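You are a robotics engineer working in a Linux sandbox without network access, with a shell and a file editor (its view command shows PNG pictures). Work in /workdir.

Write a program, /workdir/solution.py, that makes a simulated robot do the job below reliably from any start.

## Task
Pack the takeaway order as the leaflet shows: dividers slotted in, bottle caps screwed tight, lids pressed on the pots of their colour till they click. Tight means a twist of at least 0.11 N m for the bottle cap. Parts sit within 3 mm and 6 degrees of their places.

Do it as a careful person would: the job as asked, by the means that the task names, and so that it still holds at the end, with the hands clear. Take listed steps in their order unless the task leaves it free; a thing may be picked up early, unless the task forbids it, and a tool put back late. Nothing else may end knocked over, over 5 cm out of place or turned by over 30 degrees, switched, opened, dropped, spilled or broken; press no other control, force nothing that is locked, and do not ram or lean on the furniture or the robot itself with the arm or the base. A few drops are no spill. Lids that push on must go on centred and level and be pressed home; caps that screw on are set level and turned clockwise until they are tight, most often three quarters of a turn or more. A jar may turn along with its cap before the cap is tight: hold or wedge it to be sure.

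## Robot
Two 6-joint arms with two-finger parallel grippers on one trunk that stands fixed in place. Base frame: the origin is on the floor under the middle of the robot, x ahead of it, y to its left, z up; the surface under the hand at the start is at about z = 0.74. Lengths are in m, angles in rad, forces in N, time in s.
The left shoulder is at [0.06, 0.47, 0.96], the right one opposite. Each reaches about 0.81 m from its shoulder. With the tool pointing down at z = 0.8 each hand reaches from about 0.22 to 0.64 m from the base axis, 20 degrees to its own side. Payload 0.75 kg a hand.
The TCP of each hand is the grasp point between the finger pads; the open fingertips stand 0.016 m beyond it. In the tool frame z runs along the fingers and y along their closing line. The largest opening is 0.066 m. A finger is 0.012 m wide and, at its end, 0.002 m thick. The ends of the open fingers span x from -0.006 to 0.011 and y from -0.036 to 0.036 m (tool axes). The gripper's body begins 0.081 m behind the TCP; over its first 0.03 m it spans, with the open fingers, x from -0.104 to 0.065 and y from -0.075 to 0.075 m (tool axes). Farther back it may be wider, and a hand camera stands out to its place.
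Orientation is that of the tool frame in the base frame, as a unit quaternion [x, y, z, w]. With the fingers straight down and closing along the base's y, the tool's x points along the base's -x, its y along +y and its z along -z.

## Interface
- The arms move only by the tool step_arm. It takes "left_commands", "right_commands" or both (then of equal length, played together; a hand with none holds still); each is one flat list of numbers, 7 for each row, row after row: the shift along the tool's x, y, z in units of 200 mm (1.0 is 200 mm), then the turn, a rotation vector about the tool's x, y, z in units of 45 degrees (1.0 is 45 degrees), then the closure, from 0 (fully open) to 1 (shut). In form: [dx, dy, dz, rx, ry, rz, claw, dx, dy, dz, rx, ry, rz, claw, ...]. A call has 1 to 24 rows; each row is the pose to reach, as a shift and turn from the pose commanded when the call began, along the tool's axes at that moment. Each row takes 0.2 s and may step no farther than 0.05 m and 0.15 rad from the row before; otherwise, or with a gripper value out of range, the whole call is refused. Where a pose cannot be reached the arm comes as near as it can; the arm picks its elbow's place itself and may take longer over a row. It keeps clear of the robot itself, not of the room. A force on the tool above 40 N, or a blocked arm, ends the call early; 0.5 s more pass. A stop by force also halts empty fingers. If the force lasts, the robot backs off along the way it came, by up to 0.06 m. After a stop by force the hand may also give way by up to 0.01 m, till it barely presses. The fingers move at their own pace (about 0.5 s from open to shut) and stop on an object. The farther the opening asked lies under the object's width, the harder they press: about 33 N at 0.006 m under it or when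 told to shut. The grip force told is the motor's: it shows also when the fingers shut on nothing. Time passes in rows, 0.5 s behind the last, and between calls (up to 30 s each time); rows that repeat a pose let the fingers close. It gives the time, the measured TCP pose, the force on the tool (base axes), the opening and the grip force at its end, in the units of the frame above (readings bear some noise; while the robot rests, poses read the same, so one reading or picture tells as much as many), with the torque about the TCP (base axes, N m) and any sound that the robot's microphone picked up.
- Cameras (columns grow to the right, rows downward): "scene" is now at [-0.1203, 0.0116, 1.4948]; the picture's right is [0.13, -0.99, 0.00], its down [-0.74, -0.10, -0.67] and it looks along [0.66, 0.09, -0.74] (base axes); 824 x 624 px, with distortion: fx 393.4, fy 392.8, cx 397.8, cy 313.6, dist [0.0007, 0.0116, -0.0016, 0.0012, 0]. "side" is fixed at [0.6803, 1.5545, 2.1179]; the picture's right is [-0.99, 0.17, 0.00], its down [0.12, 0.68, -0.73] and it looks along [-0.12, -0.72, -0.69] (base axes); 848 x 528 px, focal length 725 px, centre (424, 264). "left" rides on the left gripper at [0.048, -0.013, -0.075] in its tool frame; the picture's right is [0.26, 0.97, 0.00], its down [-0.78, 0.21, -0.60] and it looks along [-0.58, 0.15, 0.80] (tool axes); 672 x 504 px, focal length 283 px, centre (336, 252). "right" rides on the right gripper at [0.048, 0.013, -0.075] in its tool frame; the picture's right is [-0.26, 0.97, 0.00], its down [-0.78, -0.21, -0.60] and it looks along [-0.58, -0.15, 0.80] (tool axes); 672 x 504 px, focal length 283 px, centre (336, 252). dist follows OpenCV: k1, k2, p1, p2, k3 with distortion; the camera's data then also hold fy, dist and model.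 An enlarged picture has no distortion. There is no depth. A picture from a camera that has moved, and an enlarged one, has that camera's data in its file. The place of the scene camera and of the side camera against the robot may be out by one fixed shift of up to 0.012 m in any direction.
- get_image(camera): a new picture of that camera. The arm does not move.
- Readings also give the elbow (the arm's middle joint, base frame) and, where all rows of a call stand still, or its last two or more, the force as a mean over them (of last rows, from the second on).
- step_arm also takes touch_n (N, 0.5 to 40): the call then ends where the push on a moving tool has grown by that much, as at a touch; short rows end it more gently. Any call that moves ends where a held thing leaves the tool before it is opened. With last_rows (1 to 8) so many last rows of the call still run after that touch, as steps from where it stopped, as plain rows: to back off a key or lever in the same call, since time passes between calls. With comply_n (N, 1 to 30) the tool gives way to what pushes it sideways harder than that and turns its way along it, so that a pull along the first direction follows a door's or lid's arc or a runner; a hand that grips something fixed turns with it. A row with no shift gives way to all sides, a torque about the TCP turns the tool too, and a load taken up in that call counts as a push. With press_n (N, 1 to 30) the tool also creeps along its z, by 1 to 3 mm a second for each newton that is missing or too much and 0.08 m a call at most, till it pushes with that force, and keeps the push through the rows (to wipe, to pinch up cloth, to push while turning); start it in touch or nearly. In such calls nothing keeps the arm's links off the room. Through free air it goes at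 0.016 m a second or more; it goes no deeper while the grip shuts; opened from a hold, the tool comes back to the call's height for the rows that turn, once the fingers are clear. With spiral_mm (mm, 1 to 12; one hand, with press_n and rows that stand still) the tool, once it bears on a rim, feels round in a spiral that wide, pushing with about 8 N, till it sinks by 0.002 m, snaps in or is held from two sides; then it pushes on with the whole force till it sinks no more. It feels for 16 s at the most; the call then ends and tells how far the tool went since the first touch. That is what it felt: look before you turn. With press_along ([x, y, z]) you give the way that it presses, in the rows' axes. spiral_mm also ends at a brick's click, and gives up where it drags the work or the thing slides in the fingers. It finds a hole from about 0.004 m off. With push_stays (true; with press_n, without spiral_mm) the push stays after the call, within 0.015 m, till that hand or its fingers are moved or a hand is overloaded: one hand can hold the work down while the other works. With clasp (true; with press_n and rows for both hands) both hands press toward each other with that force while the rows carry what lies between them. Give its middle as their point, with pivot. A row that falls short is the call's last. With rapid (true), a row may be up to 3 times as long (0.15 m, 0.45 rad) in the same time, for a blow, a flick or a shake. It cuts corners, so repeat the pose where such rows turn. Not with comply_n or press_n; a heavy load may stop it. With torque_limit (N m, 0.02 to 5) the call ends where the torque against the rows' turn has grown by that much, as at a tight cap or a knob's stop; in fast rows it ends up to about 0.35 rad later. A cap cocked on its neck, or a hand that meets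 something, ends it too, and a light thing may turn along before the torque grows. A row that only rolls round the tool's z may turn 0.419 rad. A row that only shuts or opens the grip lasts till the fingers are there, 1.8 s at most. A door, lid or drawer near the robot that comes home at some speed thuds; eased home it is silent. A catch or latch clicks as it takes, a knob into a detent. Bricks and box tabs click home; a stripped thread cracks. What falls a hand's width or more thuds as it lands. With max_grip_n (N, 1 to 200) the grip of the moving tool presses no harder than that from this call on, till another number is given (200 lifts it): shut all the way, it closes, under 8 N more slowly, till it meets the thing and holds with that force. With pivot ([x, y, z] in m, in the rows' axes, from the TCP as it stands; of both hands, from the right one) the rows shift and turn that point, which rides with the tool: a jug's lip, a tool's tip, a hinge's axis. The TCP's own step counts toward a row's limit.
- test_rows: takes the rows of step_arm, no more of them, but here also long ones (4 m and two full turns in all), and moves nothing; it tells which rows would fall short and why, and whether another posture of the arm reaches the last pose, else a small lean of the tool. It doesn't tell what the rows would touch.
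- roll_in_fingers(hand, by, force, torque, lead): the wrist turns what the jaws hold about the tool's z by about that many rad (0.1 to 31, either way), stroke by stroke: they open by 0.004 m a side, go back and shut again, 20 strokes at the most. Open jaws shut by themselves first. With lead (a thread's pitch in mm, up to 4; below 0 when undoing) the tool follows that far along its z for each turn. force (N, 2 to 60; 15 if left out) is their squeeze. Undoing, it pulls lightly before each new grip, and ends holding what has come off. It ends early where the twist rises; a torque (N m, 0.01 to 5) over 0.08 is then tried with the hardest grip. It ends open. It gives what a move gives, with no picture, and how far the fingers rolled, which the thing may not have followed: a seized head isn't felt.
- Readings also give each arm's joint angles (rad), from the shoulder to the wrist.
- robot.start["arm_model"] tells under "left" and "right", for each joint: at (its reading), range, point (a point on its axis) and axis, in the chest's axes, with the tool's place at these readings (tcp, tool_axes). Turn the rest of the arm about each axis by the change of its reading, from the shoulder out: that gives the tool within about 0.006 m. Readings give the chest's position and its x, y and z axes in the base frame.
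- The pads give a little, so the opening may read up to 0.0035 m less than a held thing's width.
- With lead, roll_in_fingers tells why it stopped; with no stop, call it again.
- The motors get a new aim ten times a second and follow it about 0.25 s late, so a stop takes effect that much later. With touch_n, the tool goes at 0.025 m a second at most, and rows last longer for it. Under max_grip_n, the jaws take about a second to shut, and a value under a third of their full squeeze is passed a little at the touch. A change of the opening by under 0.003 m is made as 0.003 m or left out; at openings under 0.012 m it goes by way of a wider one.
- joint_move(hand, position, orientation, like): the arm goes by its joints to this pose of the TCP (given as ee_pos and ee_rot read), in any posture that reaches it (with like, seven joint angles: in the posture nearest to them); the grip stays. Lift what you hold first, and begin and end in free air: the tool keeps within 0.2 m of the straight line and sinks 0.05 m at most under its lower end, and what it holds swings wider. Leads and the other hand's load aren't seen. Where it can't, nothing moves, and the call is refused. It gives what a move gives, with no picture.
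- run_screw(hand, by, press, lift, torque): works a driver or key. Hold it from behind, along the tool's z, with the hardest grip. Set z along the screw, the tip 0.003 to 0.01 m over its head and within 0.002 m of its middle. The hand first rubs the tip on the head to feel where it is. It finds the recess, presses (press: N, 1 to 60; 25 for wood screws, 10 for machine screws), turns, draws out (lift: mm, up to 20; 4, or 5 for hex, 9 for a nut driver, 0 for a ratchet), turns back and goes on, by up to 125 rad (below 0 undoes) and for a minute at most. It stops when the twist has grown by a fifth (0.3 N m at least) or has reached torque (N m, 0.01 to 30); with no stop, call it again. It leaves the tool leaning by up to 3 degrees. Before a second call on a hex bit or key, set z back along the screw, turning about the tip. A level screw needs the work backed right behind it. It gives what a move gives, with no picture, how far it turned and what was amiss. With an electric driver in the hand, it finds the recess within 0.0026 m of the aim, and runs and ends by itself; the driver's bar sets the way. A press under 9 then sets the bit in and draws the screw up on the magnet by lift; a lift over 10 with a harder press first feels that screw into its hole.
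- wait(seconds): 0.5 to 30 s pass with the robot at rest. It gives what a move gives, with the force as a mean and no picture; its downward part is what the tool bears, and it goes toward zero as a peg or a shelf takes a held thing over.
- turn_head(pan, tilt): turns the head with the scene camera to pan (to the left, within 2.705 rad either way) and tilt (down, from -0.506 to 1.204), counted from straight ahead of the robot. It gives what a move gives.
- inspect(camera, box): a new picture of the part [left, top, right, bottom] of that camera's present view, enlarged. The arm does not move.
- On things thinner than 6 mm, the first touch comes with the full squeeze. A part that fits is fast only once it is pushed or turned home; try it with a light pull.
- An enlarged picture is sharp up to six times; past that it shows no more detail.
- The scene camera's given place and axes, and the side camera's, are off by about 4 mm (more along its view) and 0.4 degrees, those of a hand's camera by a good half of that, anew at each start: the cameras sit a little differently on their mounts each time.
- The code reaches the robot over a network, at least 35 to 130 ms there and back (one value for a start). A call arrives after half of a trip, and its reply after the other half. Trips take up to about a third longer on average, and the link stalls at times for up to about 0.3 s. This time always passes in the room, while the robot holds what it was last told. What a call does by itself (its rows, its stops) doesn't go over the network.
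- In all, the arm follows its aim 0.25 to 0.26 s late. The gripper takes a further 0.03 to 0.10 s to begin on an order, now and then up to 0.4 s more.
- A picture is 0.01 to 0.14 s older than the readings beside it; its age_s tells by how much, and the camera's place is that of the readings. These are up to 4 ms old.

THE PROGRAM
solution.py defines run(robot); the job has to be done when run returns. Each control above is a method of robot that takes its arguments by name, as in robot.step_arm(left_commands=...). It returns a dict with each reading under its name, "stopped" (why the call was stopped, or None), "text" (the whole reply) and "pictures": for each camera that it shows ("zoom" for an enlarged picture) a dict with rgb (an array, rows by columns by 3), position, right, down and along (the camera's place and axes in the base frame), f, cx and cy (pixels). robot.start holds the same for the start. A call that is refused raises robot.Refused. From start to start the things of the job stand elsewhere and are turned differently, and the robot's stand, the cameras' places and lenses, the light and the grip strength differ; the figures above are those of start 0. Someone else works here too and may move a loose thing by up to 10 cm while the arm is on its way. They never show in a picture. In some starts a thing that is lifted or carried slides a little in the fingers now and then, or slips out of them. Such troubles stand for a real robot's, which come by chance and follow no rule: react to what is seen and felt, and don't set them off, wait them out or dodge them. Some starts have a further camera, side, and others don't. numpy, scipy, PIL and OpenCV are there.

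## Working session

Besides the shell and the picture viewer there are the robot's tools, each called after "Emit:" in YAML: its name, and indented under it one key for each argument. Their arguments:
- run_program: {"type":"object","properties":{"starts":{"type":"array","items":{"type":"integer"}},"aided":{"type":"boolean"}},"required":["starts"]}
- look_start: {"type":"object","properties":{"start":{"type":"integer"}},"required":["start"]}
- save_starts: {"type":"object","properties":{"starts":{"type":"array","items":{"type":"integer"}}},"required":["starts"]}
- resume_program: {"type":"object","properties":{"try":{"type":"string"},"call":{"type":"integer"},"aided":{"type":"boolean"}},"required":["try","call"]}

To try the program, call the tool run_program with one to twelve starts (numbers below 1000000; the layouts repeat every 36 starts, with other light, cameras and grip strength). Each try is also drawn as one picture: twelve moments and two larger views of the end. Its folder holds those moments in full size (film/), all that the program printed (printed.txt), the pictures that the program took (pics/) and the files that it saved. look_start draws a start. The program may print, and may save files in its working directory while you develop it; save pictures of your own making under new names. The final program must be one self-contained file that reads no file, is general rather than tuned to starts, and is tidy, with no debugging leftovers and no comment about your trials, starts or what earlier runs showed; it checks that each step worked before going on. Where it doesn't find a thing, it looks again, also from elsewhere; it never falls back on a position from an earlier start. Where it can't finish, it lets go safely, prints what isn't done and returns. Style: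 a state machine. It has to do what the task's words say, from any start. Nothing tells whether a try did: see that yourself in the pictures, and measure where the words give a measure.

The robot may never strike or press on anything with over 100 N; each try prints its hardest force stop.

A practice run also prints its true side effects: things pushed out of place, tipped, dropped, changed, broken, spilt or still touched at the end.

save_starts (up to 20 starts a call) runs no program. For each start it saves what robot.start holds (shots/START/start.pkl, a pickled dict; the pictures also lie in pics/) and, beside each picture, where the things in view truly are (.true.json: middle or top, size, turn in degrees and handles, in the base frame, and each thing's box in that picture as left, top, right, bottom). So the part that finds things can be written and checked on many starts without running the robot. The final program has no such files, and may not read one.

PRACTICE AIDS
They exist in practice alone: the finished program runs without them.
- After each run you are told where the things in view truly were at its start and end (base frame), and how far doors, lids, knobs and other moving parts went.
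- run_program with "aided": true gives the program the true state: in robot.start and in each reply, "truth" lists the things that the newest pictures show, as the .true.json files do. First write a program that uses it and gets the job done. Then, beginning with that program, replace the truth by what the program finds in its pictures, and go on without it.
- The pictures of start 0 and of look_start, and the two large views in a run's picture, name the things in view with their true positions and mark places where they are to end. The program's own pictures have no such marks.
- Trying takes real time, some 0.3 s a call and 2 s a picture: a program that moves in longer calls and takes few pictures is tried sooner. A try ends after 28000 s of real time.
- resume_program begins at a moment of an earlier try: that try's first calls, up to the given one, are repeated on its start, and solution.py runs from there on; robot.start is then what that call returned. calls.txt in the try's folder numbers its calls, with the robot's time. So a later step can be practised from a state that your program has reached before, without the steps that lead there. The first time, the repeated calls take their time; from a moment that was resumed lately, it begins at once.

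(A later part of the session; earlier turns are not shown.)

```bash
cd /workdir; sed -n 301,600p src/80_job.py
```

```text
                thing, grip = next(t for t in world.things if t.kind == slot.kind), GRIPS[slot.kind]
                cost += min(100, *[least((arm, grip, planner.setting(thing, M, arm, grip)))
                                   for arm in world.arms]) * (3 if slot.kind == 'cap' else 1)
                planner.coming.append((thing.shape.body, M))
            costs.append(cost)
        for slot in self.slots:
            if not slot.below:
                slot.place = spin(FLIPS[np.argmin(costs)]) @ slot.place
        self.arranged = True
        return State.CHOOSE

    def due(self, held):
        """The slots to work on: those for what is in a hand, else what is begun, else those of the leaflet's present step."""
        if held:
            unfilled = ([slot for slot in step if slot.due and not slot.thing] for step in self.steps)
            return [held.slot] if held.slot else [slot for slot in next(filter(None, unfilled), []) if slot.kind == held.kind]
        for step in [[slot for slot in self.slots if slot.below and slot.thing]] + self.steps:
            slots = [slot for slot in step if slot.due]
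            if slots:
                return [slot for slot in slots if slot.thing][:1] or slots
        return []

    def choose(self):
        """Of the slots that are due, the one that is hardest to fill comes first."""
        planner = Planner(self.world, min(2.0 * self.streak, 6))
        held = planner.holder and planner.holder.held
        self.move = None if held or self.streak > 2 else planner.rescue(self.steps)
        if self.move:
            return State.APPROACH
        moves = {slot: planner.next_move(slot) for slot in self.due(held)}
        if not moves and not held:
            return State.REPORT if self.reviewed else State.REVIEW
        slot = max(moves, key=lambda slot: (np.isfinite(moves[slot].cost), moves[slot].cost), default=None)
        self.move = moves[slot] if slot else Move(np.inf)
        self.reviewed = False
        if slot:
            slot.tries += 1 if np.isfinite(self.move.cost) else 5
        if held and np.isinf(self.move.cost):
            self.move = planner.relay(held)
        if np.isinf(self.move.cost):
            self.move = None
            raise Trouble(f'no hand can get at the {(slot or held).kind}')
        return State.CARRY if self.move.arm.held else State.APPROACH

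    def approach(self):
        move = self.move
        arm, grip = move.arm, move.grip
        if not self.other(arm).held:
            self.park(self.other(arm))
        arm.set_opening(grip.opening_for(move.thing) * MM)
        self.travel(arm, shift(z=grip.rise) @ move.source @ move.grasp)
        for _ in range(3):
            self.sight(15 * MM)
            hover = shift(z=grip.rise) @ move.source
            if norm((arm.pose @ inv(move.grasp) - hover)[:3, 3]) < 8 * MM:
                break
            self.reach(arm, inv(move.grasp), hover, 0.015)
        return {Purpose.SCREW: State.SCREW, Purpose.PRESS: State.PRESS}.get(move.purpose, State.GRIP)

    def grip(self):
        move, world = self.move, self.world
        arm, thing, giver = move.arm, move.thing, move.thing.carried_by
        self.take()
        if move.purpose is Purpose.TIP:
            return State.TIP
        off = to_twist(move.grasp @ inv(arm.pose) @ thing.pose @ spin(move.pick_turn))
        for rider in world.riders(thing):
            rider.local = spin(-move.pick_turn) @ rider.local
        thing.origin = thing.parent, thing.local
        thing.reset(arm, inv(move.grasp) @ from_twist(off * [1, 0, 1, 0, 1, 0]), IN_HAND)
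        arm.held, thing.steady, world.sounds = thing, False, ''
        if move.purpose is Purpose.NUDGE:
            move.slot.nudges += 1
            world.look(arm.camera, focus=thing)
            return State.SET
        if giver:
            self.let_go(giver, move.grip)
            self.park(giver)
        else:
            self.go(arm, [shift(z=0.03) @ arm.pose])
        world.look(arm.camera, focus=thing)
        return State.CARRY

    def tip(self):
        """A toast that is gripped aslant is drawn towards the hand, so that it tips into line with the fingers."""
        move, world = self.move, self.world
        arm, thing, start = move.arm, move.thing, move.arm.pose
        tilt = np.arctan2(move.grasp[1, 2], -move.grasp[2, 2])
        R, edge = turn(0, -tilt) @ move.grasp[:3, :3], shift(y=-np.sign(tilt) * move.grip.width * MM / 2)
        in_line = inv(pose(R, carry(move.grasp, PAD) * [1, 0, 1] - R @ PAD))
        tipped = move.source @ edge @ pose(turn(0, tilt)) @ inv(edge) @ inv(in_line)
        for _ in range(3):
            arm.follow(arm.joints_for(np.array(resample([arm.pose, tipped], 0.004, 0.1))))
            arm.grip(0)
            if arm.opening < (move.grip.width + 2) * MM:
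                break
        if arm.opening > (move.grip.width + 6) * MM:
            self.reach(arm, np.eye(4), start, 0.005)
            raise Trouble(f'the {thing.kind} does not tip')
        sunk = TABLE - carry(arm.pose @ in_line, thing.shape.body.corners)[:, 2].min()
        thing.origin = thing.parent, thing.local
        thing.reset(arm, in_line @ shift(z=sunk / np.cos(tilt)), sigmas(3, 5, 4, 2))
        arm.held = thing
        self.go(arm, [shift(z=0.03) @ arm.pose])
        region = carry(thing.pose, 2 * thing.shape.body.corners)
        self.look_over([(arm.camera, None), (world.scene, region), (arm.camera, None)])
        return State.CHOOSE

    def carry(self):
        move = self.move
        arm, thing = move.arm, move.thing
        hover = shift(z=self.gates()[:, 0].max(initial=0) + 10 * MM)
        self.park(self.other(arm))
        self.travel(arm, hover @ move.target @ inv(thing.local))
        if move.purpose is Purpose.OFFER:
            self.reach(arm, thing.local, move.target, 0.015)
            self.look_over([(camera, carry(thing.pose, 1.5 * thing.shape.body.corners))
                            for camera in (self.world.scene, self.other(arm).camera)])
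            return State.CHOOSE
        self.watch(closely=False)
        for _ in range(3):
            self.reach(arm, thing.local, hover @ move.target, 0.015)
            self.watch()
            if norm((thing.pose - hover @ move.target)[:3, 3]) < 5 * MM:
                break
        return State.SLANT_IN if move.slot and thing.kind == 'short divider' else State.SET

    def slant_in(self):
        """A short divider all but fills the carrier's width. One end goes in first and takes its wall along, till
        the other end has passed the opposite wall."""
        move, carrier = self.move, self.world.carrier
        arm, thing = move.arm, move.thing
        near = np.copysign(1, carry(move.grasp, PAD)[0])
        for end in (near, -near):
            path = pose(turn(1, end * SLANT * np.array([1, 1, 1, 1, 0])), SLANT_PATH * [end, 1, 1])
            if arm.reaches(move.target @ path @ inv(thing.local), 0.02).all():
                break
        self.settle(arm, thing.local, move.target @ path[0], np.array([2, 1]) * MM, 4 * MM)
        self.reach(arm, thing.local, move.target @ path[1], 0.005)
        self.settle(arm, thing.local, move.target @ path[1], np.array([2.5, 1.5]) * MM, 1.5 * MM)
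        self.rewatch()
        if self.foot().min() > WALL - 1 * MM or lean_of(inv(move.target @ path[1]) @ thing.pose) > 4 * DEG:
            return State.BACK_OUT
        tools = move.target @ path[2:] @ inv(thing.local)
        self.follow(arm, arm.joints_for(np.array(resample([arm.pose, *tools], 0.003, 0.04))))
        carrier.local = pose(p=path[-1, 0, 3] * move.target[:3, 0]) @ carrier.local
        self.rewatch()
        return State.SET if self.foot().max() < WALL - 3 * MM else State.BACK_OUT

    def set(self):
        """Takes the thing down through every opening that is still below it, to its place."""
        gates = self.gates()
        if all(self.enter(*gate) for gate in gates[gates[:, 0] < self.height()]) and self.land():
            return State.RELEASE
        return State.RELEASE if self.move.purpose is Purpose.NUDGE else State.BACK_OUT

    def back_out(self):
        """A thing that has caught goes straight up again, and its way is planned anew."""
        arm = self.move.arm
        arm.relax()
        self.go(arm, [shift(z=max(self.gates()[:, 0], default=6 * MM) + 4 * MM) @ arm.pose])
        self.move.thing.loosen(SLIDE)
        self.rewatch()
        return State.CHOOSE

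    def screw(self):
        """One stroke. The hand bears down so that the bottle stays put; a cap that keeps resisting the twist is tight."""
        move = self.move
        arm, slot = move.arm, move.slot
        self.take()
        axis = self.world.carrier.pose @ slot.below.place
        start = upright(axis[:3, 3], yaw_of(move.source))
        push, turned = Push(arm, inv(move.grasp)), 0.0
        while turned < move.span - 20 * DEG and slot.stops < STOPS:
            force = np.interp(slot.turned / (2 * np.pi), [0.9, 1.2, 2, 3], [12, 19, 19, 24])
            push.build(start @ spin(-turned), force)
            angles = np.arange(turned, min(turned + 61 * DEG, move.span + 0.01), 7.5 * DEG)
            reply = push.step(shift(z=-PITCH * angles / (2 * np.pi)) @ start @ spin(-angles), force, torque_limit=TIGHT)
            more = wrap(yaw_of(start) - yaw_of(arm.pose @ push.frame) - turned)
            turned, slot.turned = turned + more, slot.turned + more
            slot.stops = slot.stops + 1 if reply['stopped'] else 0
            if not reply['stopped']:
                arm.slacken(arm.lag * [1, 1, 1, 1, 1, 0])
        arm.slacken(np.zeros(6))
        return State.RELEASE

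    def press(self):
        """Presses on the lid's middle with the shut fingers, ever harder, till it clicks."""
        move = self.move
        arm, frame = move.arm, inv(move.grasp)
        self.settle(arm, frame, shift(z=4 * MM) @ move.source, 1.5 * MM, 2 * MM)
        self.reach(arm, frame, shift(z=-2 * MM) @ move.source, 0.006)
        push, spot = Push(arm, frame), arm.pose @ frame
        for force in range(6, 31, 3):
            if self.clicked() or push.step(np.array([spot, spot]), force)['stopped']:
                break
        arm.slacken(np.zeros(6))
        return State.RELEASE

    def release(self):
        move = self.move
        if move.arm.held:
            self.seat()
        self.let_go(move.arm, move.grip)
        return State.CHECK

    def check(self):
        """Looks at what the hand has left, and at what it may have disturbed."""
        move, world = self.move, self.world
        if move.slot:
            world.carrier.loosen(sigmas(2, 0, 0, 1))
            for thing in world.riders(world.carrier):
                near = thing is move.thing or move.thing.rides_on(thing)
                thing.loosen(GRIPS[thing.kind].play * (0.6 if near else 0.15) * (not thing.fast))
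        seen = self.look_over([(move.arm.camera, None)])
        if move.thing not in seen:
            raise Trouble(f'the {move.thing.kind} does not show where it was left')
        if move.purpose is Purpose.SCREW and move.slot.stops == STOPS:
            move.slot.stops -= 1
            if move.thing.local[2, 3] > (CAP_REST + CAP_SEAT) / 2:
                raise Trouble('the cap resists before it is down')
            move.slot.fasten()
        elif move.slot and self.clicked():
            move.slot.fasten()
        elif move.purpose is Purpose.PRESS:
            move.slot.stops += 1
            raise Trouble(f'the {move.thing.kind} has not clicked')
        self.streak = 0
        return State.CHOOSE

    def recover(self):
        """Stops pushing, opens hands that carry nothing, and doubts the poses of the things that were in play."""
        move, world = self.move, self.world
        for arm in world.arms:
            if arm not in self.parked:
                arm.relax()
            if arm.held:
                arm.grip(0)
            if arm.held and not arm.grips:
                self.expect_fallen(arm.held)
            if not arm.held and arm not in self.parked:
                arm.grip(arm.opening + 9 * MM)
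        if move:
            roots = {thing.root for thing in (move.thing, move.onto) if thing and not thing.carried_by}
            for thing in roots:
                thing.loosen(ON_TABLE * FLAT)
            if move.thing not in roots and not move.thing.fast:
                move.thing.loosen(2 * (SLIDE if move.thing.carried_by else GRIPS[move.thing.kind].play))
        return State.SURVEY

    def review(self):
        """With the hands clear, measures every part afresh."""
        world = self.world
        for arm in world.arms:
            self.park(arm)
        world.carrier.loosen(sigmas(2, 0, 0, 1))
        for thing in world.riders(world.carrier):
            thing.loosen(0.5 * GRIPS[thing.kind].play * (not thing.fast))
        self.look_over([(camera, carry(world.carrier.pose, CARRIER_VIEW)) for camera in world.cameras])
        self.reviewed = True
        return State.CHOOSE

    def give_up(self):
        """Lowers what a hand holds till it touches something, lets go of it and takes the hands away."""
        for arm in self.world.arms:
            if arm.held:
                down = shift(z=TABLE - 3 * MM - arm.held.position[2]) @ arm.pose
                arm.follow(arm.joints_for(np.array(resample([arm.pose, down], 0.01, 0.1))), touch_n=12)
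                self.let_go(arm, GRIPS[arm.held.kind])
        for arm in self.world.arms:
            self.park(arm)
        return State.REPORT

    def report(self):
        undone = [slot.lack for slot in self.slots if not slot.done]
        print('Not done: ' + '; '.join(undone) + '.' if undone else 'The order is packed.')
        return State.DONE


def run(robot):
    Job(robot).run()
```

```bash
cd /workdir; ls runs/026_start39 | head; grep -n TROUBLE runs/026_start39/notes.txt | head -20; cat dev/harness.py; cat dev/x_run.py
```

```text
calls.txt
film
film.png
log.pkl
notes.txt
pics
printed.txt
solution.py
125: 535  761.1 TROUBLE
213: 881 1280.1 TROUBLE
230: 963 1416.0 TROUBLE
241:1000 1475.4 TROUBLE
270:1140 1619.6 TROUBLE
275:1150 1630.0 TROUBLE
280:1156 1630.0 TROUBLE
285:1162 1630.0 TROUBLE
306:1246 1758.4 TROUBLE


# ---- development harness
import pickle, time, io, base64, zlib, traceback
np.set_printoptions(precision=4, suppress=True, linewidth=200)
RESUME=None
class Recorder:
    def __init__(s, robot):
        s.robot=robot; s.start=robot.start; s.Refused=robot.Refused; s.log=[('start',{},s.pack(robot.start))]; s.truth=robot.start.get('truth'); s.n=0; s.spent=0; s.marks=[]; s.looks=[]; s.notes=[]; s.clock=robot.start.get('clock',0)
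    def pack(s,r):
        r=dict(r)
        if r.get('pictures'): r['pictures']={k:{**p,'rgb':cv2.imencode('.png',p['rgb'],[cv2.IMWRITE_PNG_COMPRESSION,1])[1].tobytes()} for k,p in r['pictures'].items()}
        return r
    def __getattr__(s,name):
        f=getattr(s.robot,name)
        def call(**kw):
            t=time.time(); r=f(**kw); s.spent+=time.time()-t; s.n+=1; s.log.append((name,kw,s.pack(r))); s.clock=r.get('clock',s.clock); s.last=r
            if 'truth' in r: s.truth=r['truth']
            return r
        return call
    def save(s,**extra):
        pickle.dump(dict(log=s.log,marks=s.marks,looks=s.looks,notes=s.notes,**extra),open('log.pkl','wb'))
def all_grips(): return {**GRIPS,**{k:v for k,v in globals().items() if isinstance(v,Grip)}}
def freeze(job):
    names={id(v):('shape',k) for k,v in SHAPES.items()}; names.update({id(v):('grip',k) for k,v in all_grips().items()})
    class P(pickle.Pickler):
        def persistent_id(s,o):
            if o is job.world.robot: return ('robot',0)
            if isinstance(o,type) and globals().get(o.__name__) is o and o.__module__==Job.__module__: return ('class',o.__name__)
            if isinstance(o,State): return ('state',o.name)
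            if isinstance(o,Purpose): return ('purpose',o.name)
            return names.get(id(o))
    f=io.BytesIO(); P(f,2).dump(job); return zlib.compress(f.getvalue(),1)
def thaw(data,robot):
    class U(pickle.Unpickler):
        def persistent_load(s,p): return {'robot':lambda k:robot,'shape':SHAPES.get,'class':globals().get,'state':lambda k:State[k],'purpose':lambda k:Purpose[k],'grip':all_grips().get}[p[0]](p[1])
    return U(io.BytesIO(zlib.decompress(data))).load()
def note(job,*a):
    r=job.world.robot; r.notes.append('%4d %6.1f '%(r.n,r.clock)+' '.join(map(str,a)))
def drive(job,stop=lambda job:False):
    r=job.world.robot
    try:
        while job.state is not State.DONE and not stop(job):
            r.marks.append((r.n,job.state.name,freeze(job)))
            m=job.move; st=job.state
            k=job.troubles; job.step()
            if job.troubles>k: note(job,'TROUBLE')
            m=job.move
            if m and m.thing:
                t=m.thing; extra=''
                if st is State.CHOOSE and m.grasp is not None: extra='%s %s span %.0f cost %.1f lean %.0f off %.0f %s'%(m.purpose.name,m.arm.name,m.span/DEG,m.cost,lean_of(m.grasp@pose(turn(0,np.pi)))/DEG,carry(m.grasp,PAD)[0]/MM,'' if m.slot else 'RELAY')
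                elif st is State.GRIP: extra='open %.1f inhand %s'%(m.arm.opening/MM,(to_twist(m.grasp@t.local)/np.repeat([MM,DEG],3)).round(1))
                elif st.name=='TIP': extra='open %.1f'%(m.arm.opening/MM)
                elif st.name in('CARRY','SET','CHECK','SCREW','PRESS','SLANT_IN','BACK_OUT'):
                    e=to_twist(inv(m.target)@t.pose)/np.repeat([MM,DEG],3); extra='err %s'%e.round(1)
                if t.fit and st is not State.CHOOSE: extra+=' fit %d/%d'%(t.fit.matched,t.fit.expected)
                note(job,st.name,t.kind,extra)
            else: note(job,st.name)
    except Exception: print(traceback.format_exc()[-1500:])
    r.marks.append((r.n,job.state.name,freeze(job)))
JOB=[]; _look=World.look
def logged_look(w,camera,around=None,focus=None):
    if JOB: w.robot.looks.append((w.robot.n+1,camera.name,around,{},freeze(JOB[0])))
    return _look(w,camera,around,focus)
World.look=logged_look
def begin(robot):
    JOB.append(begin2(robot)); return JOB[0]
def begin2(robot):
    robot=Recorder(robot)
    if RESUME:
        robot.n=RESUME[0]; job=thaw(base64.b64decode(RESUME[1]),robot)
        for t in job.world.things: t.steady=getattr(t,'steady',False)
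        return job
    return Job(robot)
def finish(job):
    r=job.world.robot; r.save(first=RESUME[0] if RESUME else 0); open('notes.txt','w').write('\n'.join(r.notes)+'\n'); print('calls',r.n,'clock',r.clock,'done',sum(s.done for st in job.steps for s in st))
import re
def tell(job,what,M,push,pic=True):
    w=job.world; r=w.robot.last; a=push.arm; pic=pic and w.robot.truth is not None
    if pic: w.photograph(w.scene,carry(job.move.thing.pose,box((-50,50),(-50,50),(-110,40))))
    T=sorted([t for t in w.robot.truth if 'div' not in t['name'] and norm(np.array(t['centre'][:2])-M[:2,3])<.02],key=lambda t:t['centre'][2]) if pic else []
    note(job,'   ',what,'d',((a.pose@push.frame-job.move.thing.pose)[:3,3]/MM).round(1),'F',a.force.round(),'Tz %.2f'%a.torque[2],(r['stopped'] or '')[:18],
         'b %s y%.0f t%.0f z%.0f t%.0f rel %.0f'%((np.array(T[0]['centre'])*1e3).astype(int),T[0]['yaw'],T[0]['tilt'],T[1]['centre'][2]*1e3,T[1]['tilt'],(T[1]['yaw']-T[0]['yaw'])%360) if len(T)==2 else '',*[l[:90] for l in r['text'].split('\n') if not re.match('left|right|chest|head|clock|stopped',l)])

KIND={'takeaway carrier':'carrier','ayran bottle':'bottle','relish pot':'red pot','mustard pot':'yellow pot','herb dip pot':'green pot','wrapped toast':'toast','bottle cap':'cap','red pot lid':'red lid','green pot lid':'green lid','yellow pot lid':'yellow lid'}
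def judge(job):
    """True misses at the end, in an aided run."""
    w=job.world
    if w.robot.truth is None: return
    T={}
    for cam in w.cameras:
        w.photograph(cam)
        for t in w.robot.truth: T[t['name'],tuple(t['centre'])]=t
    T=list(T.values()); c=[t for t in T if 'carrier' in t['name']][0]
    C=upright([*c['centre'][:2],TABLE],yaw_of(w.carrier.pose)+wrap(c['yaw']*DEG-yaw_of(w.carrier.pose),np.pi)); out=[]
    for s in job.slots:
        if not s.thing: continue
        M=C@(s.below.place if s.below else np.eye(4))@s.place
        own=[t for t in T if KIND.get(t['name'],t['name'])==s.kind]
        if not own: continue
        t=min(own,key=lambda t:norm(t['centre'][:2]-M[:2,3])); d=norm(t['centre'][:2]-M[:2,3])/MM
        yaw=0 if SHAPES[s.kind].round else wrap(t['yaw']*DEG-yaw_of(M),np.pi)/DEG
        out.append('%s%.1f%s%s%s'%(s.kind[0]+s.kind[-1],d,'/y%.0f'%yaw if abs(yaw)>1.5 else '','/t%.0f'%t['tilt'] if t['tilt']>1 else '','/z%.0f'%((t['foot_top_z'][0]-M[2,3])/MM) if abs(t['foot_top_z'][0]-M[2,3])>1.2*MM else ''))
    print('true',' '.join(out))
def run(robot):
    job=begin(robot); drive(job,lambda j: j.world.robot.n>globals().get('STOP',1e9) or j.troubles>globals().get('MOST',8) or all(s.done for st in j.steps[:globals().get('UNTIL',99)] for s in st) and 'UNTIL' in globals() and j.state is State.CHOOSE); judge(job); finish(job)
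```

```bash
cd /workdir; cat dev/lib.py dev/show.py dev/calls.py dev/resume.py; cat /tmp/ed.py; cat dev/build.sh
```

```text
"""Loads the source modules into one namespace, plus drawing helpers."""
import re, glob, sys, pickle, json, time
from PIL import Image
for _f in sorted(glob.glob(__import__('os').environ.get('SRC','/workdir/src')+'/[0-9]*.py')): exec(compile(open(_f).read(),_f,'exec'))
np.set_printoptions(precision=4, suppress=True, linewidth=200)
def cam_of(pic):
    R=np.stack([pic['right'],pic['down'],pic['along']],1); u,_,v=np.linalg.svd(R)
    return pose(u@v,pic['position'])
def draw_edges(im,view,edges,k=1,col=None):
    off=edges.offsets(view,1.5) if len(edges) else []
    for p,o in zip(edges.pixels,off):
        c=col or ((0,255,0) if abs(o)<0.9 else (255,0,255))
        cv2.circle(im,(int((p[0]*k-.5)*16),int((p[1]*k-.5)*16)),int(11*max(1,k*0.7)),c,-1,cv2.LINE_AA,4)
    return im
def sheet(ims,fn='/tmp/a.png',Wd=2040):
    x=y=h=0; S=Image.new('RGB',(Wd,6000))
    for i in ims:
        if x+i.shape[1]>Wd: x=0;y+=h;h=0
        S.paste(Image.fromarray(i),(x,y)); x+=i.shape[1]+4; h=max(h,i.shape[0]+4)
    S=S.crop((0,0,Wd,y+h)); S.thumbnail((1500,1300),Image.LANCZOS); S.save(fn)
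def label(im,t,y=14,c=(255,255,0)):
    cv2.putText(im,str(t),(3,y),0,0.45,(0,0,0),3); cv2.putText(im,str(t),(3,y),0,0.45,c,1); return im
def plot(series,W=1000,H=230,title='',x=None):
    im=np.full((H,W,3),255,'u1'); lo=min(np.nanmin(s) for s in series); hi=max(np.nanmax(s) for s in series)+1e-9
    for k,s in enumerate(series):
        xs=np.arange(len(s)) if x is None else np.asarray(x); xs=(xs-xs.min())/(np.ptp(xs)+1e-9)
        p=np.c_[60+xs*(W-70),H-8-(np.asarray(s)-lo)/(hi-lo)*(H-16)].astype('i4'); c=[(200,0,0),(0,0,220),(0,150,0),(200,130,0)][k%4]
        if x is None: cv2.polylines(im,[p],False,c,1,cv2.LINE_AA)
        for u in p: cv2.circle(im,tuple(map(int,u)),2,c,-1)
    for t in np.linspace(lo,hi,5): cv2.putText(im,'%.3g'%t,(0,int(H-4-(t-lo)/(hi-lo)*(H-16))),0,0.4,(0,0,0))
    if x is not None: title+=' x %.3g..%.3g'%(np.min(x),np.max(x))
    cv2.putText(im,title,(70,14),0,0.45,(0,0,0)); return im
def unpack(r):
    r=dict(r)
    if r.get('pictures'): r['pictures']={k:{**p,'rgb':cv2.imdecode(np.frombuffer(p['rgb'],'u1'),1)} for k,p in r['pictures'].items()}
    return r
def load(run):
    import os
    return pickle.load(open(f'/workdir/runs/{run}/log.pkl','rb'))
def qread(r,name):
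    side=SIDES[name]; q=np.delete(r[name+'_joint angles'],2); _,_,tool,axes,points=link_poses(side,q); J=np.cross(axes,tool[:3,3]-points).T
    return q+J.T@np.linalg.solve(J@J.T+0.01*np.eye(3),r[name+'_ee_pos']-shoulder(side)-tool[:3,3])
KIND={'takeaway carrier':'carrier','ayran bottle':'bottle','relish pot':'red pot','mustard pot':'yellow pot','herb dip pot':'green pot','wrapped toast':'toast','bottle cap':'cap','red pot lid':'red lid','green pot lid':'green lid','yellow pot lid':'yellow lid'}
class Replay:
    """Feeds logged pictures to a World."""
    def __init__(s,run):
        s.L=load(run)['log']; s.start=unpack(s.L[0][2]); s.w=World(s); s.w.photograph=lambda c,a=None: s.pic; s.i=0
    def steps(s):
        for s.i,(m,k,r) in enumerate(s.L):
            if s.i==0: continue
            if 'left_ee_pos' in r: s.w.read(r)
            if m in('inspect','get_image'):
                s.pic=list(unpack(r)['pictures'].values())[0]; s.truth=r.get('truth')
                yield (s.w.scene if k['camera']=='scene' else s.w.arms[k['camera']=='right'].camera),(None if m=='get_image' else 1)
def overlay(w,cam,view,pic,k=1):
    im=cv2.resize(pic['rgb'],None,fx=k,fy=k,interpolation=cv2.INTER_CUBIC) if k!=1 else pic['rgb'].copy()
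    for t in w.things:
        if t.known:
            e=Edges(view,w.group(cam,[t]),inv(cam.pose)@t.pose); draw_edges(im,view,e,k)
    return im
def vs_truth(w,truth):
    out=[]
    for t in truth:
        kind=KIND.get(t['name'],t['name']); c=[x for x in w.things if x.kind==kind and x.known]
        if not c: out.append((kind,None)); continue
        d=[carry(x.pose,[0,0,x.shape.size[2]/2])-t['centre'] for x in c]; j=int(np.argmin([norm(e) for e in d]))
        out.append((kind,np.r_[d[j]*1000,0 if c[j].shape.round else wrap(yaw_of(c[j].pose)-t['yaw']*DEG,np.pi)/DEG]))
    return out
def seed(w,truth,sig=0.4):
    for t in truth:
        kind=KIND.get(t['name'],t['name']); x=[x for x in w.things if x.kind==kind and not x.known][0]
        x.reset(None,upright([*t['centre'][:2],t['foot_top_z'][0]],0 if x.shape.round else t['yaw']*DEG),sigmas(sig,0.5 if 'div' in kind else 0.1,1 if 'div' in kind else 0.1,0.3)); x.found=True
exec(compile(open('/workdir/dev/harness.py').read(),'harness','exec'))
def cam_before(D,n): return D['log'][n-1-D['first']][1].get('camera')
def relook(run,n,D=None):
    """Repeats the logged look of call n with the present code."""
    D=D or load(run); _,name,around,kw,data=[l for l in D['looks'] if l[0]==n][0]
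    job=thaw(data,None); w=job.world
    for t in w.things:
        if not hasattr(t,'steady'): t.steady=bool(t.fit and t.fit.good) and cam_before(D,n)!=name and D['log'][n-1-D['first']][0] in('inspect','get_image')
    look=w.look; w.look=lambda c,a=None: look(c,a,job.move and job.move.thing)
    r=unpack(D['log'][n-D['first']][2]); pic=list(r['pictures'].values())[0]
    w.photograph=lambda c,a=None: pic; cam=w.scene if name=='scene' else w.arms[name=='right'].camera
    return job,cam,around,pic,r.get('truth')
def show(run,ns,k=1,fn='/tmp/a.png',raw=False):
    D=load(run); ims=[]
    for n in [n for n in ns if any(l[0]==n for l in D['looks'])]:
        job,cam,around,pic,tr=relook(run,n,D); w=job.world; v=w.look(cam,around)
        im=cv2.resize(pic['rgb'],None,fx=k,fy=k,interpolation=cv2.INTER_CUBIC) if raw else overlay(w,cam,v,pic,k)
        ims.append(label(im,'%d %s %s'%(n,cam.name,job.state.name)))
        print(n,' '.join('%s:%d/%d'%(t.kind[:3]+t.kind[-1],t.fit.matched,t.fit.expected) for t in w.things if t.fit),'missing',[t.kind for t in w.things if not t.known])
    sheet(ims,fn,min(2040,sum(i.shape[1]+4 for i in ims)))
exec(open('/workdir/dev/lib.py').read())
a=[x for x in sys.argv[2:] if x[0]!='-']; o=[x for x in sys.argv[2:] if x[0]=='-']
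if not a: print([(l[0],l[1][0]) for l in load(sys.argv[1])['looks']])
else: show(sys.argv[1],list(map(int,a)),2 if '-2' in o else 1,raw='-r' in o)
"""calls.py RUN A B: readings of the calls A..B, in mm."""
exec(open('/workdir/dev/lib.py').read())
D=load(sys.argv[1]); a,b=int(sys.argv[2]),int(sys.argv[3]); prev=None
for n in range(a,b+1):
    if n-D['first']>=len(D['log']): break
    m,k,r=D['log'][n-D['first']]
    if 'left_ee_pos' not in r: print(n,m,k['camera']); continue
    s='left' if 'left_commands' in k or k.get('hand')=='left' else 'right'; c=np.reshape(k.get(s+'_commands',[0]*7),(-1,7))
    R=Rotation.from_quat(r[s+'_ee_rot']).as_matrix()
    print(n,s[0],len(c),'cmd',(R@c[-1,:3]*200).round(1),'%.0f'%(c[-1,5]*45),'pos',(np.array(r[s+'_ee_pos'])*1000).round(1),'F',np.round(r[s+'_contact_force'],1),'Tz %.2f'%r[s+'_ft_torque'][2],'w %.1f/%.0f'%(r[s+'_grip_width']*1000,r[s+'_grip_force']),r['stopped'] or '',{x:v for x,v in k.items() if 'comm' not in x} or '',{x:v for x,v in r.items() if not re.match('left|right|chest|head|truth|pictures|text|clock|stopped',x)} or '')
"""resume.py RUN CALL [STATE]: writes /tmp/resume.py with the job as it was after that call."""
import sys,pickle,base64
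D=pickle.load(open(f'/workdir/runs/{sys.argv[1]}/log.pkl','rb')); n=int(sys.argv[2])
m=[m for m in D['marks'] if m[0]==n and (len(sys.argv)<4 or m[1]==sys.argv[3])][0]
open('/tmp/resume.py','w').write('RESUME=(%d,%r)\n'%(n,base64.b64encode(m[2]).decode())); print(m[1],len(m[2]))
def sub(fn,a,b,count=1):
    s=open(fn).read(); assert a in s,(fn,a); open(fn,'w').write(s.replace(a,b,count))
def between(fn,a,b,new):
    s=open(fn).read(); i=s.index(a); j=s.index(b,i) if b else len(s); open(fn,'w').write(s[:i]+new+s[j:])
#!/bin/bash
# build.sh [extra files]: solution.py = src + extra
cd /workdir; cat src/[0-9]*.py "$@" > solution.py; python3 -m py_compile solution.py && wc -l solution.py
```

```bash
cd /workdir; cat runs/026_start39/printed.txt | head -40; sed -n 85,135p runs/026_start39/notes.txt
```

```text
check: the cap does not show where it was left
check: the cap does not show where it was left
screw: the hand has met something hard
approach: the short divider is not where it was
choose: no hand can get at the long divider
choose: no hand can get at the long divider
choose: no hand can get at the long divider
choose: no hand can get at the long divider
slant_in: the carrier is not where it was
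true lr7.0/y4/t5 sr6.2/y6/t11/z9 tt0.1 tt1.3 be0.3 be6.2 be2.2 cp6.2/z-5 cp2.2/z-5
calls 1249 clock 1758.4 done 6
 356  490.7 CHECK cap err [ -0.3  -0.6  -0.8  -0.8  -0.1 -43.9] fit 55/69
 356  490.7 CHOOSE cap SCREW left span 98 cost 5.2 lean 36 off 0 
 360  499.0 APPROACH cap  fit 24/32
 371  517.1 SCREW cap err [ -0.3  -0.3  -0.7  -1.    0.  -45.4] fit 16/22
 373  519.3 RELEASE cap  fit 16/22
 374  519.3 CHECK cap err [ -0.1  -0.3  -1.6  -0.1   0.2 -45.6] fit 52/68
 374  519.3 CHOOSE cap SCREW left span 98 cost 5.2 lean 36 off 0 
 379  528.7 APPROACH cap  fit 24/31
 390  545.8 SCREW cap err [ -0.   -0.2  -1.3  -0.1   0.6 -44.8] fit 14/24
 392  549.1 RELEASE cap  fit 14/24
 393  549.1 CHECK cap err [  0.2  -0.2  -2.3  -0.3   0.4 -44.5] fit 57/69
 393  549.1 CHOOSE cap SCREW left span 98 cost 5.2 lean 36 off 0 
 398  558.0 APPROACH cap  fit 25/32
 414  579.5 SCREW cap err [  0.   -0.2  -2.3  -0.4   0.5 -45.1] fit 14/19
 416  581.8 RELEASE cap  fit 14/19
 417  581.8 CHECK cap err [  0.2  -0.2  -3.2  -0.9   0.4 -44.8] fit 61/69
 417  581.8 CHOOSE cap SCREW left span 90 cost 5.5 lean 36 off 0 
 422  590.4 APPROACH cap  fit 24/29
 437  612.1 SCREW cap err [  0.2  -0.1  -3.5  -0.9   0.2 -37.8] fit 15/18
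 439  615.2 RELEASE cap  fit 15/18
 440  615.2 CHECK cap err [  0.2  -0.2  -3.9  -0.4   0.1 -37.6] fit 55/69
 440  615.2 CHOOSE cap SCREW left span 90 cost 5.4 lean 36 off 0 
 445  623.6 APPROACH cap  fit 24/31
 457  641.2 SCREW cap err [  0.1   0.   -3.6  -0.4   0.2 -37.8] fit 19/21
 459  643.9 RELEASE cap  fit 19/21
 460  643.9 CHECK cap err [  0.2   0.   -4.4  -0.6  -0.1 -37.8] fit 56/69
 460  643.9 CHOOSE cap SCREW left span 98 cost 5.2 lean 36 off 0 
 465  652.5 APPROACH cap  fit 22/32
 480  676.9 SCREW cap err [  0.1  -0.   -4.3  -0.6   0.1 -44.5] fit 16/20
 482  679.2 RELEASE cap  fit 16/20
 483  679.2 CHECK cap err [  5.7   5.4  -4.9  -0.7  -0.3 -44.5] fit 53/63
 483  679.2 CHOOSE cap SCREW left span 98 cost 6.4 lean 36 off 0 
 488  687.9 APPROACH cap  fit 23/28
 502  709.4 SCREW cap err [  0.1   0.1  -3.7   1.4  -0.6 -46.5] fit 14/19
 504  712.1 RELEASE cap  fit 14/19
 505  712.1 CHECK cap err [ -5.9  -9.9  -4.6  -0.6  -0.5 -46.7] fit 46/46
 505  712.1 CHOOSE cap SCREW right span 75 cost 7.4 lean 36 off 0 
 511  728.9 APPROACH cap  fit 54/69
 532  758.4 SCREW cap err [ -12.1    2.7   -5.1   -0.9    0.  -120.3] fit 48/59
 534  761.1 RELEASE cap  fit 48/59
 535  761.1 TROUBLE
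 535  761.1 CHECK cap err [ -12.1    0.4   -5.1   -1.2   -0.3 -120.5] fit 0/22
 537  765.3 RECOVER cap  fit 0/22
 549  774.5 SURVEY cap 
 549  774.5 ARRANGE cap 
 549  774.5 CHOOSE cap SCREW left span 98 cost 6.4 lean 36 off 0 
 554  805.2 APPROACH cap  fit 20/30
 567  824.8 SCREW cap err [ -0.1  -1.5  -4.4  -1.2  -1.9 -44.7] fit 16/22
 569  827.5 RELEASE cap  fit 16/22
 570  827.5 CHECK cap err [  0.2  -1.5  -4.9  -0.6  -0.5 -44.4] fit 43/50
 570  827.5 CHOOSE cap SCREW left span 98 cost 5.2 lean 36 off 0 
```

```bash
cd /workdir; export OMP_NUM_THREADS=1 OPENBLAS_NUM_THREADS=1; python3 dev/calls.py 026_start39 445 535 | cut -c1-200; python3 dev/show.py 026_start39 460 483 486 505 509 535 -r
```

```text
445 get_image left
446 l 2 cmd [ -0.1   0.1 -17.3] 0 pos [524.8  30.  889. ] F [-5.1  7.1  1.8] Tz -0.02 w 54.0/0   
447 get_image left
448 l 2 cmd [  0.1   0.3 -17. ] -0 pos [525.8  30.3 873.4] F [ 1.1 -1.6  4.2] Tz 0.17 w 54.0/0   
449 l 1 cmd [-0. -0. -0.] 0 pos [525.9  30.4 873.3] F [-8.2 12.4  3.1] Tz -0.10 w 35.5/33  {'max_grip_n': 60} 
450 l 3 cmd [ -4.4   5.6 -14.5] -0 pos [525.7  31.  872.9] F [-1.8  2.9 10.4] Tz -0.23 w 35.5/33   
451 l 2 cmd [ -4.3   3.3 -14.8] 0 pos [524.6  32.  873.3] F [ 3.9 -3.1 16.3] Tz -0.17 w 35.2/32   
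452 l 2 cmd [-2.4  1.8 -9.9] 0 pos [523.8  32.3 871.7] F [ 1.8 -0.7 19.4] Tz -0.16 w 35.5/33   
453 l 13 cmd [ 2.2  0.2 -3.2] 53 pos [521.7  32.1 868.2] F [ 3.  -3.8 21.5] Tz -0.04 w 35.2/31  {'torque_limit': 0.11} 
454 l 1 cmd [-0.  0. -0.] 0 pos [521.9  32.  868. ] F [ 2.9 -3.6 21.4] Tz -0.03 w 35.2/32   
455 l 4 cmd [ 6.3 -2.7  1.9] 20 pos [524.2  30.8 869.8] F [-12.7   8.6  22.1] Tz 0.21 w 35.2/33  {'torque_limit': 0.11} 
456 l 1 cmd [-0. -0.  0.] -1 pos [524.3  30.8 869.8] F [-9.4  6.3 23.4] Tz -0.04 w 35.2/32   
457 l 7 cmd [  2.8 -11.2  49.1] 2 pos [523.9  30.6 869.9] F [-3.3  1.8 -2.3] Tz 0.16 w 35.2/31   
458 l 1 cmd [-0.  0. -0.] 0 pos [523.1  30.7 869.9] F [-12.5   7.9  -2.1] Tz 0.11 w 50.0/0   
459 l 3 cmd [ 1.8 -0.3 45.2] 0 pos [522.1  31.3 900.6] F [ 3.5 -2.7 -6.4] Tz 0.11 w 50.0/0   
460 get_image left
461 l 2 cmd [-0.5  0.2  8.3] -0 pos [522.7  32.1 909.5] F [ 2.9 -1.9 -6.9] Tz 0.11 w 54.0/0   
462 l 21 cmd [ -0.   -2.  -11.4] -76 pos [522.6  31.6 919.5] F [-13.4  19.   -1.2] Tz -0.11 w 54.0/0   
463 get_image left
464 l 1 cmd [ -0.3  -0.7 -16.8] 0 pos [522.3  30.5 905.5] F [ 2.9 -2.1  4.1] Tz 0.12 w 54.0/0   
465 get_image left
466 l 2 cmd [  2.4   2.6 -16.9] -0 pos [522.   30.3 888.6] F [ 1.6 -4.5  4.4] Tz 0.13 w 54.0/0   
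467 get_image left
468 l 2 cmd [  0.4   0.2 -16.4] -0 pos [522.2  31.4 868.2] F [-13.3  19.    1.1] Tz -0.06 w 54.0/0   
469 l 1 cmd [ 1.7 -2.  19.4] -1 pos [523.   30.6 869.7] F [ 12.6 -18.9  -4.3] Tz -0.02 w 54.0/0   
470 l 1 cmd [-0.2 -1.   3.8] -0 pos [522.9  31.3 872.7] F [ 1.5 -1.9 -6.2] Tz -0.16 w 54.0/0   
471 l 1 cmd [ 0. -0.  0.] 0 pos [523.2  30.8 873.6] F [ 17.2 -24.2   0.2] Tz 0.12 w 34.8/33  {'max_grip_n': 60} 
472 l 5 cmd [ -7.5   6.2 -35.4] 1 pos [522.5  31.7 873.9] F [-10.4  13.1   9.3] Tz -0.12 w 34.8/32   
473 l 2 cmd [ -2.8   2.  -14.2] 0 pos [523.1  31.2 873.5] F [ 6.1 -9.9 19.9] Tz 0.10 w 34.8/33   
474 l 2 cmd [ -1.8   1.7 -10.6] 0 pos [523.4  31.3 873.5] F [-7.3  9.4 22.1] Tz -0.20 w 34.8/32   
475 l 13 cmd [ 6.4  4.8 -2.8] 52 pos [520.6  35.5 870. ] F [-4.8  5.6 -0.9] Tz -0.01 w 34.8/33 stopped in row 11 (left hand): the torque grew by the amount asked; the commanded pose is now the measure
476 l 4 cmd [ -2.7   5.1 -26.8] 0 pos [522.5  33.5 870.1] F [-6.9  8.1 13.9] Tz -0.01 w 34.8/33   
477 l 3 cmd [ -3.1   4.6 -15.4] -0 pos [522.8  33.6 870. ] F [-8.4  8.8 19.6] Tz -0.04 w 34.8/33   
478 l 2 cmd [ -1.8   3.1 -11.2] -0 pos [522.3  33.5 869.6] F [-2.4  2.6 25.9] Tz 0.01 w 35.2/33   
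479 l 10 cmd [ 5.1 -8.4  9.1] 39 pos [531.8  35.6 870.9] F [14.4 -9.5  2.4] Tz -0.10 w 35.2/33 stopped in row 10 (left hand): the torque grew by the amount asked; the commanded pose is now the measure
480 l 1 cmd [-0.  0.  0.] -0 pos [531.8  35.5 870.9] F [13.8 -9.7  2.2] Tz -0.11 w 35.2/33   
481 l 1 cmd [-0.  0. -0.] -0 pos [532.   37.4 866.6] F [13.5 -9.5 -0.1] Tz -0.10 w 50.0/0   
482 l 3 cmd [ 1.6  0.  45.3] 0 pos [529.9  37.6 899.1] F [ 3.  -2.  -6.8] Tz 0.13 w 50.0/0   
483 get_image left
484 l 2 cmd [-1.6  0.5  7.9] 0 pos [529.6  38.3 907. ] F [ 2.2 -1.6 -6.2] Tz 0.10 w 54.0/0   
485 l 20 cmd [ -0.   -1.9 -10.3] -71 pos [528.7  36.9 917.9] F [-8.3 11.7 -0.2] Tz -0.14 w 54.0/0   
486 get_image left
487 l 1 cmd [2.7 1.7 3.4] -0 pos [528.   37.  903.1] F [ 18.4 -23.9  -0.9] Tz 0.08 w 54.0/0   
488 get_image left
489 l 2 cmd [  0.2   0.8 -16.3] 0 pos [527.3  37.8 890.7] F [ 14.4 -21.6  -1.7] Tz 0.12 w 54.0/0   
490 get_image left
491 l 2 cmd [ -0.6   2.5 -35.5] 2 pos [529.6  38.  875.4] F [ 0.8 -1.5  4.1] Tz 0.14 w 54.0/0   
492 l 1 cmd [-0.2 -1.1  1.5] -0 pos [529.6  38.  875. ] F [-4.8  5.   3.1] Tz -0.02 w 54.0/0   
493 l 1 cmd [-0.1  0.2 -1.2] 0 pos [528.6  38.7 870.7] F [-2.6  2.3  2.4] Tz 0.10 w 54.0/0   
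494 l 1 cmd [ 0.  0. -0.] 0 pos [529.1  38.4 870.6] F [-3.7  3.6  1.7] Tz 0.02 w 35.5/33  {'max_grip_n': 60} 
495 l 3 cmd [-10.   -3.6 -19. ] 1 pos [529.1  37.5 870.6] F [-9.4 12.6 11.7] Tz -0.10 w 35.5/33   
496 l 2 cmd [ -5.9  -1.2 -14.4] 1 pos [529.   37.2 870.5] F [-1.1  2.8 18.7] Tz 0.05 w 35.5/33   
497 l 2 cmd [ -4.5  -1.7 -10.5] 1 pos [528.4  36.8 869.2] F [-8.1 14.8 21.8] Tz 0.17 w 35.5/33   
498 l 13 cmd [ 2.8  1.7 -2.8] 52 pos [519.1  26.4 864.2] F [-6.6  4.7 19.7] Tz 0.21 w 35.5/32  {'torque_limit': 0.11} 
499 l 1 cmd [-0. -0.  0.] -2 pos [519.4  26.4 864. ] F [-4.9  5.1 19.7] Tz 0.07 w 35.5/33   
500 l 6 cmd [11.3 -4.3  2.9] 33 pos [523.1  26.1 866.1] F [-13.9   7.6  20.5] Tz 0.36 w 35.5/33  {'torque_limit': 0.11} 
501 l 1 cmd [0. 0. 0.] -1 pos [523.5  26.  866.1] F [-11.3   5.9  20.8] Tz 0.14 w 35.5/33   
502 l 7 cmd [  1.3 -11.1  47. ] 2 pos [523.5  25.7 866. ] F [ 9.3 -6.2  0.5] Tz -0.01 w 35.5/33   
503 l 1 cmd [-0.  0.  0.] -0 pos [523.5  25.7 867. ] F [-14.1  10.3  -0.1] Tz 0.13 w 50.3/0   
504 l 3 cmd [ 1.4 -0.1 45.1] 0 pos [521.9  27.7 896.9] F [ 4.4 -2.8 -6. ] Tz 0.15 w 50.3/0   
505 get_image left
506 l 2 cmd [-1.7  1.7 10.2] -0 pos [520.9  29.7 908.9] F [ 1.1 -1.  -5.4] Tz 0.08 w 50.3/0   
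507 l 24 cmd [-405.3  299.3  203.9] -20 pos [ 263.6  475.  1099.5] F [6.4 3.  2.8] Tz 0.13 w 50.3/0   
508 l 3 cmd [-13.4  -0.3   2.6] -1 pos [ 249.7  475.1 1102.6] F [5.7 1.3 3.8] Tz 0.08 w 50.3/0   
509 r 24 cmd [ 223.5  451.9 -206.9] -7 pos [534.9 -57.9 914.3] F [-18.1 -11.5  -1.8] Tz -0.17 w 54.0/0   
510 r 6 cmd [-13.7  70.3  -0.4] -1 pos [524.2  10.9 910.7] F [-20.2 -16.7  -2.5] Tz -0.13 w 54.0/0   
511 get_image right
512 r 2 cmd [-3.   2.9 -5.2] -0 pos [521.1  12.3 888.3] F [24.  18.9 -2.8] Tz 0.15 w 54.0/0   
513 get_image right
514 r 2 cmd [  0.3  -4.1 -35.2] 0 pos [521.9  12.3 875.8] F [1.6 1.  4.5] Tz 0.17 w 54.0/0   
515 r 1 cmd [-1.9  1.2 -1.8] -1 pos [522.4  11.8 873.3] F [2.3 0.9 4.4] Tz 0.17 w 54.0/0   
516 r 1 cmd [-3.3  0.7  0.2] 1 pos [519.8  13.7 873. ] F [-1.9 -0.9  3.2] Tz -0.19 w 54.0/0   
517 r 1 cmd [ 3.  -1.6 -0.7] -0 pos [521.   12.3 871.1] F [2.2 1.  2.9] Tz 0.13 w 54.0/0   
518 r 1 cmd [0. 0. 0.] -0 pos [521.2  11.9 869.3] F [-5.7 -3.7  2.3] Tz -0.04 w 35.9/33  {'max_grip_n': 60} 
519 r 3 cmd [ -1.5   2.  -18.6] 0 pos [523.5  16.  869.6] F [-14.7 -13.3  10.7] Tz -0.09 w 35.9/33   
520 r 3 cmd [ -3.5  -2.6 -15.9] 0 pos [523.9  16.9 869.5] F [ 9.8  5.  19.9] Tz 0.16 w 35.9/33   
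521 r 2 cmd [ -2.8  -1.9 -12.5] 0 pos [523.7  16.6 867.7] F [-4.  -4.3 23. ] Tz -0.09 w 35.9/33   
522 r 11 cmd [-2.9 11.2  3.1] 50 pos [518.4  16.5 866.2] F [-16.1 -16.1  -1.8] Tz -0.08 w 35.9/33 stopped in row 6 (right hand): the torque grew by the amount asked; the commanded pose is now the meas
523 r 4 cmd [ -3.5  -3.6 -28.9] 0 pos [521.2  19.  865.8] F [-11.1 -10.9  12.4] Tz -0.04 w 35.9/33   
524 r 3 cmd [ -4.2  -4.1 -17.1] -0 pos [521.   19.  865.4] F [-13.1 -13.8  19.4] Tz -0.09 w 35.9/33   
525 r 2 cmd [ -3.1  -3.  -13.9] 0 pos [520.8  18.5 864. ] F [-15.5 -15.7  24.2] Tz -0.09 w 35.9/33   
526 r 10 cmd [-0.1 12.2  5.7] 45 pos [519.6  18.7 865. ] F [-16.1 -15.1  -0.1] Tz -0.07 w 35.9/33 stopped in row 3 (right hand): the torque grew by the amount asked; the commanded pose is now the meas
527 r 4 cmd [ -4.8  -5.9 -29. ] 0 pos [521.   19.6 864.6] F [ 1.6 -0.6 16.1] Tz 0.10 w 35.9/33   
528 r 3 cmd [ -4.2  -4.5 -17.2] -0 pos [521.   19.8 864.3] F [-6.8 -6.8 20.1] Tz -0.07 w 35.9/33   
529 r 2 cmd [ -3.2  -3.5 -13.9] -0 pos [521.2  19.6 863.9] F [13.9 12.2 27.7] Tz 0.13 w 35.9/32   
530 r 10 cmd [9.3 7.2 8.7] 44 pos [518.5  27.5 865.1] F [-11.1 -17.3  22.7] Tz 0.32 w 35.9/33  {'torque_limit': 0.11} 
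531 r 1 cmd [-0. -0. -0.] -1 pos [518.6  27.4 865.1] F [-13.1 -18.7  21.3] Tz 0.16 w 35.9/33   
532 r 7 cmd [ 7.7  7.9 53.4] 2 pos [519.9  29.1 865.7] F [-11.6 -16.8  -0.4] Tz 0.16 w 35.9/33   
533 r 1 cmd [ 0. -0.  0.] 0 pos [519.9  29.  866.2] F [ 9.2 13.6  1.9] Tz -0.23 w 50.0/0   
534 r 3 cmd [ 0.7  1.3 46. ] 0 pos [518.7  27.7 892.1] F [ 1.4  1.1 -7.3] Tz 0.14 w 50.0/0   
535 get_image right
460 carr:23/23 rack:66/73 lonr:34/34 shor:24/24 bote:27/35 bote:79/82 redt:16/17 yelt:24/24 yeld:33/33 toat:25/25 capp:56/69 missing []
483 carr:18/21 rack:43/46 lonr:31/32 shor:16/17 bote:5/37 bote:20/22 bote:77/80 redd:23/24 yeld:33/34 toat:25/27 capp:53/63 missing []
486 bote:19/22 bote:32/41 bote:21/24 toat:26/26 capp:31/35 missing []
505 carr:23/23 rack:76/100 lonr:11/34 shor:0/37 bote:0/24 bote:73/89 redt:40/42 yelt:21/22 yeld:24/25 toat:31/32 capp:46/46 missing []
535 shor:12/20 bote:33/38 bote:0/27 bote:63/79 yeld:59/60 capp:0/22 missing []
```

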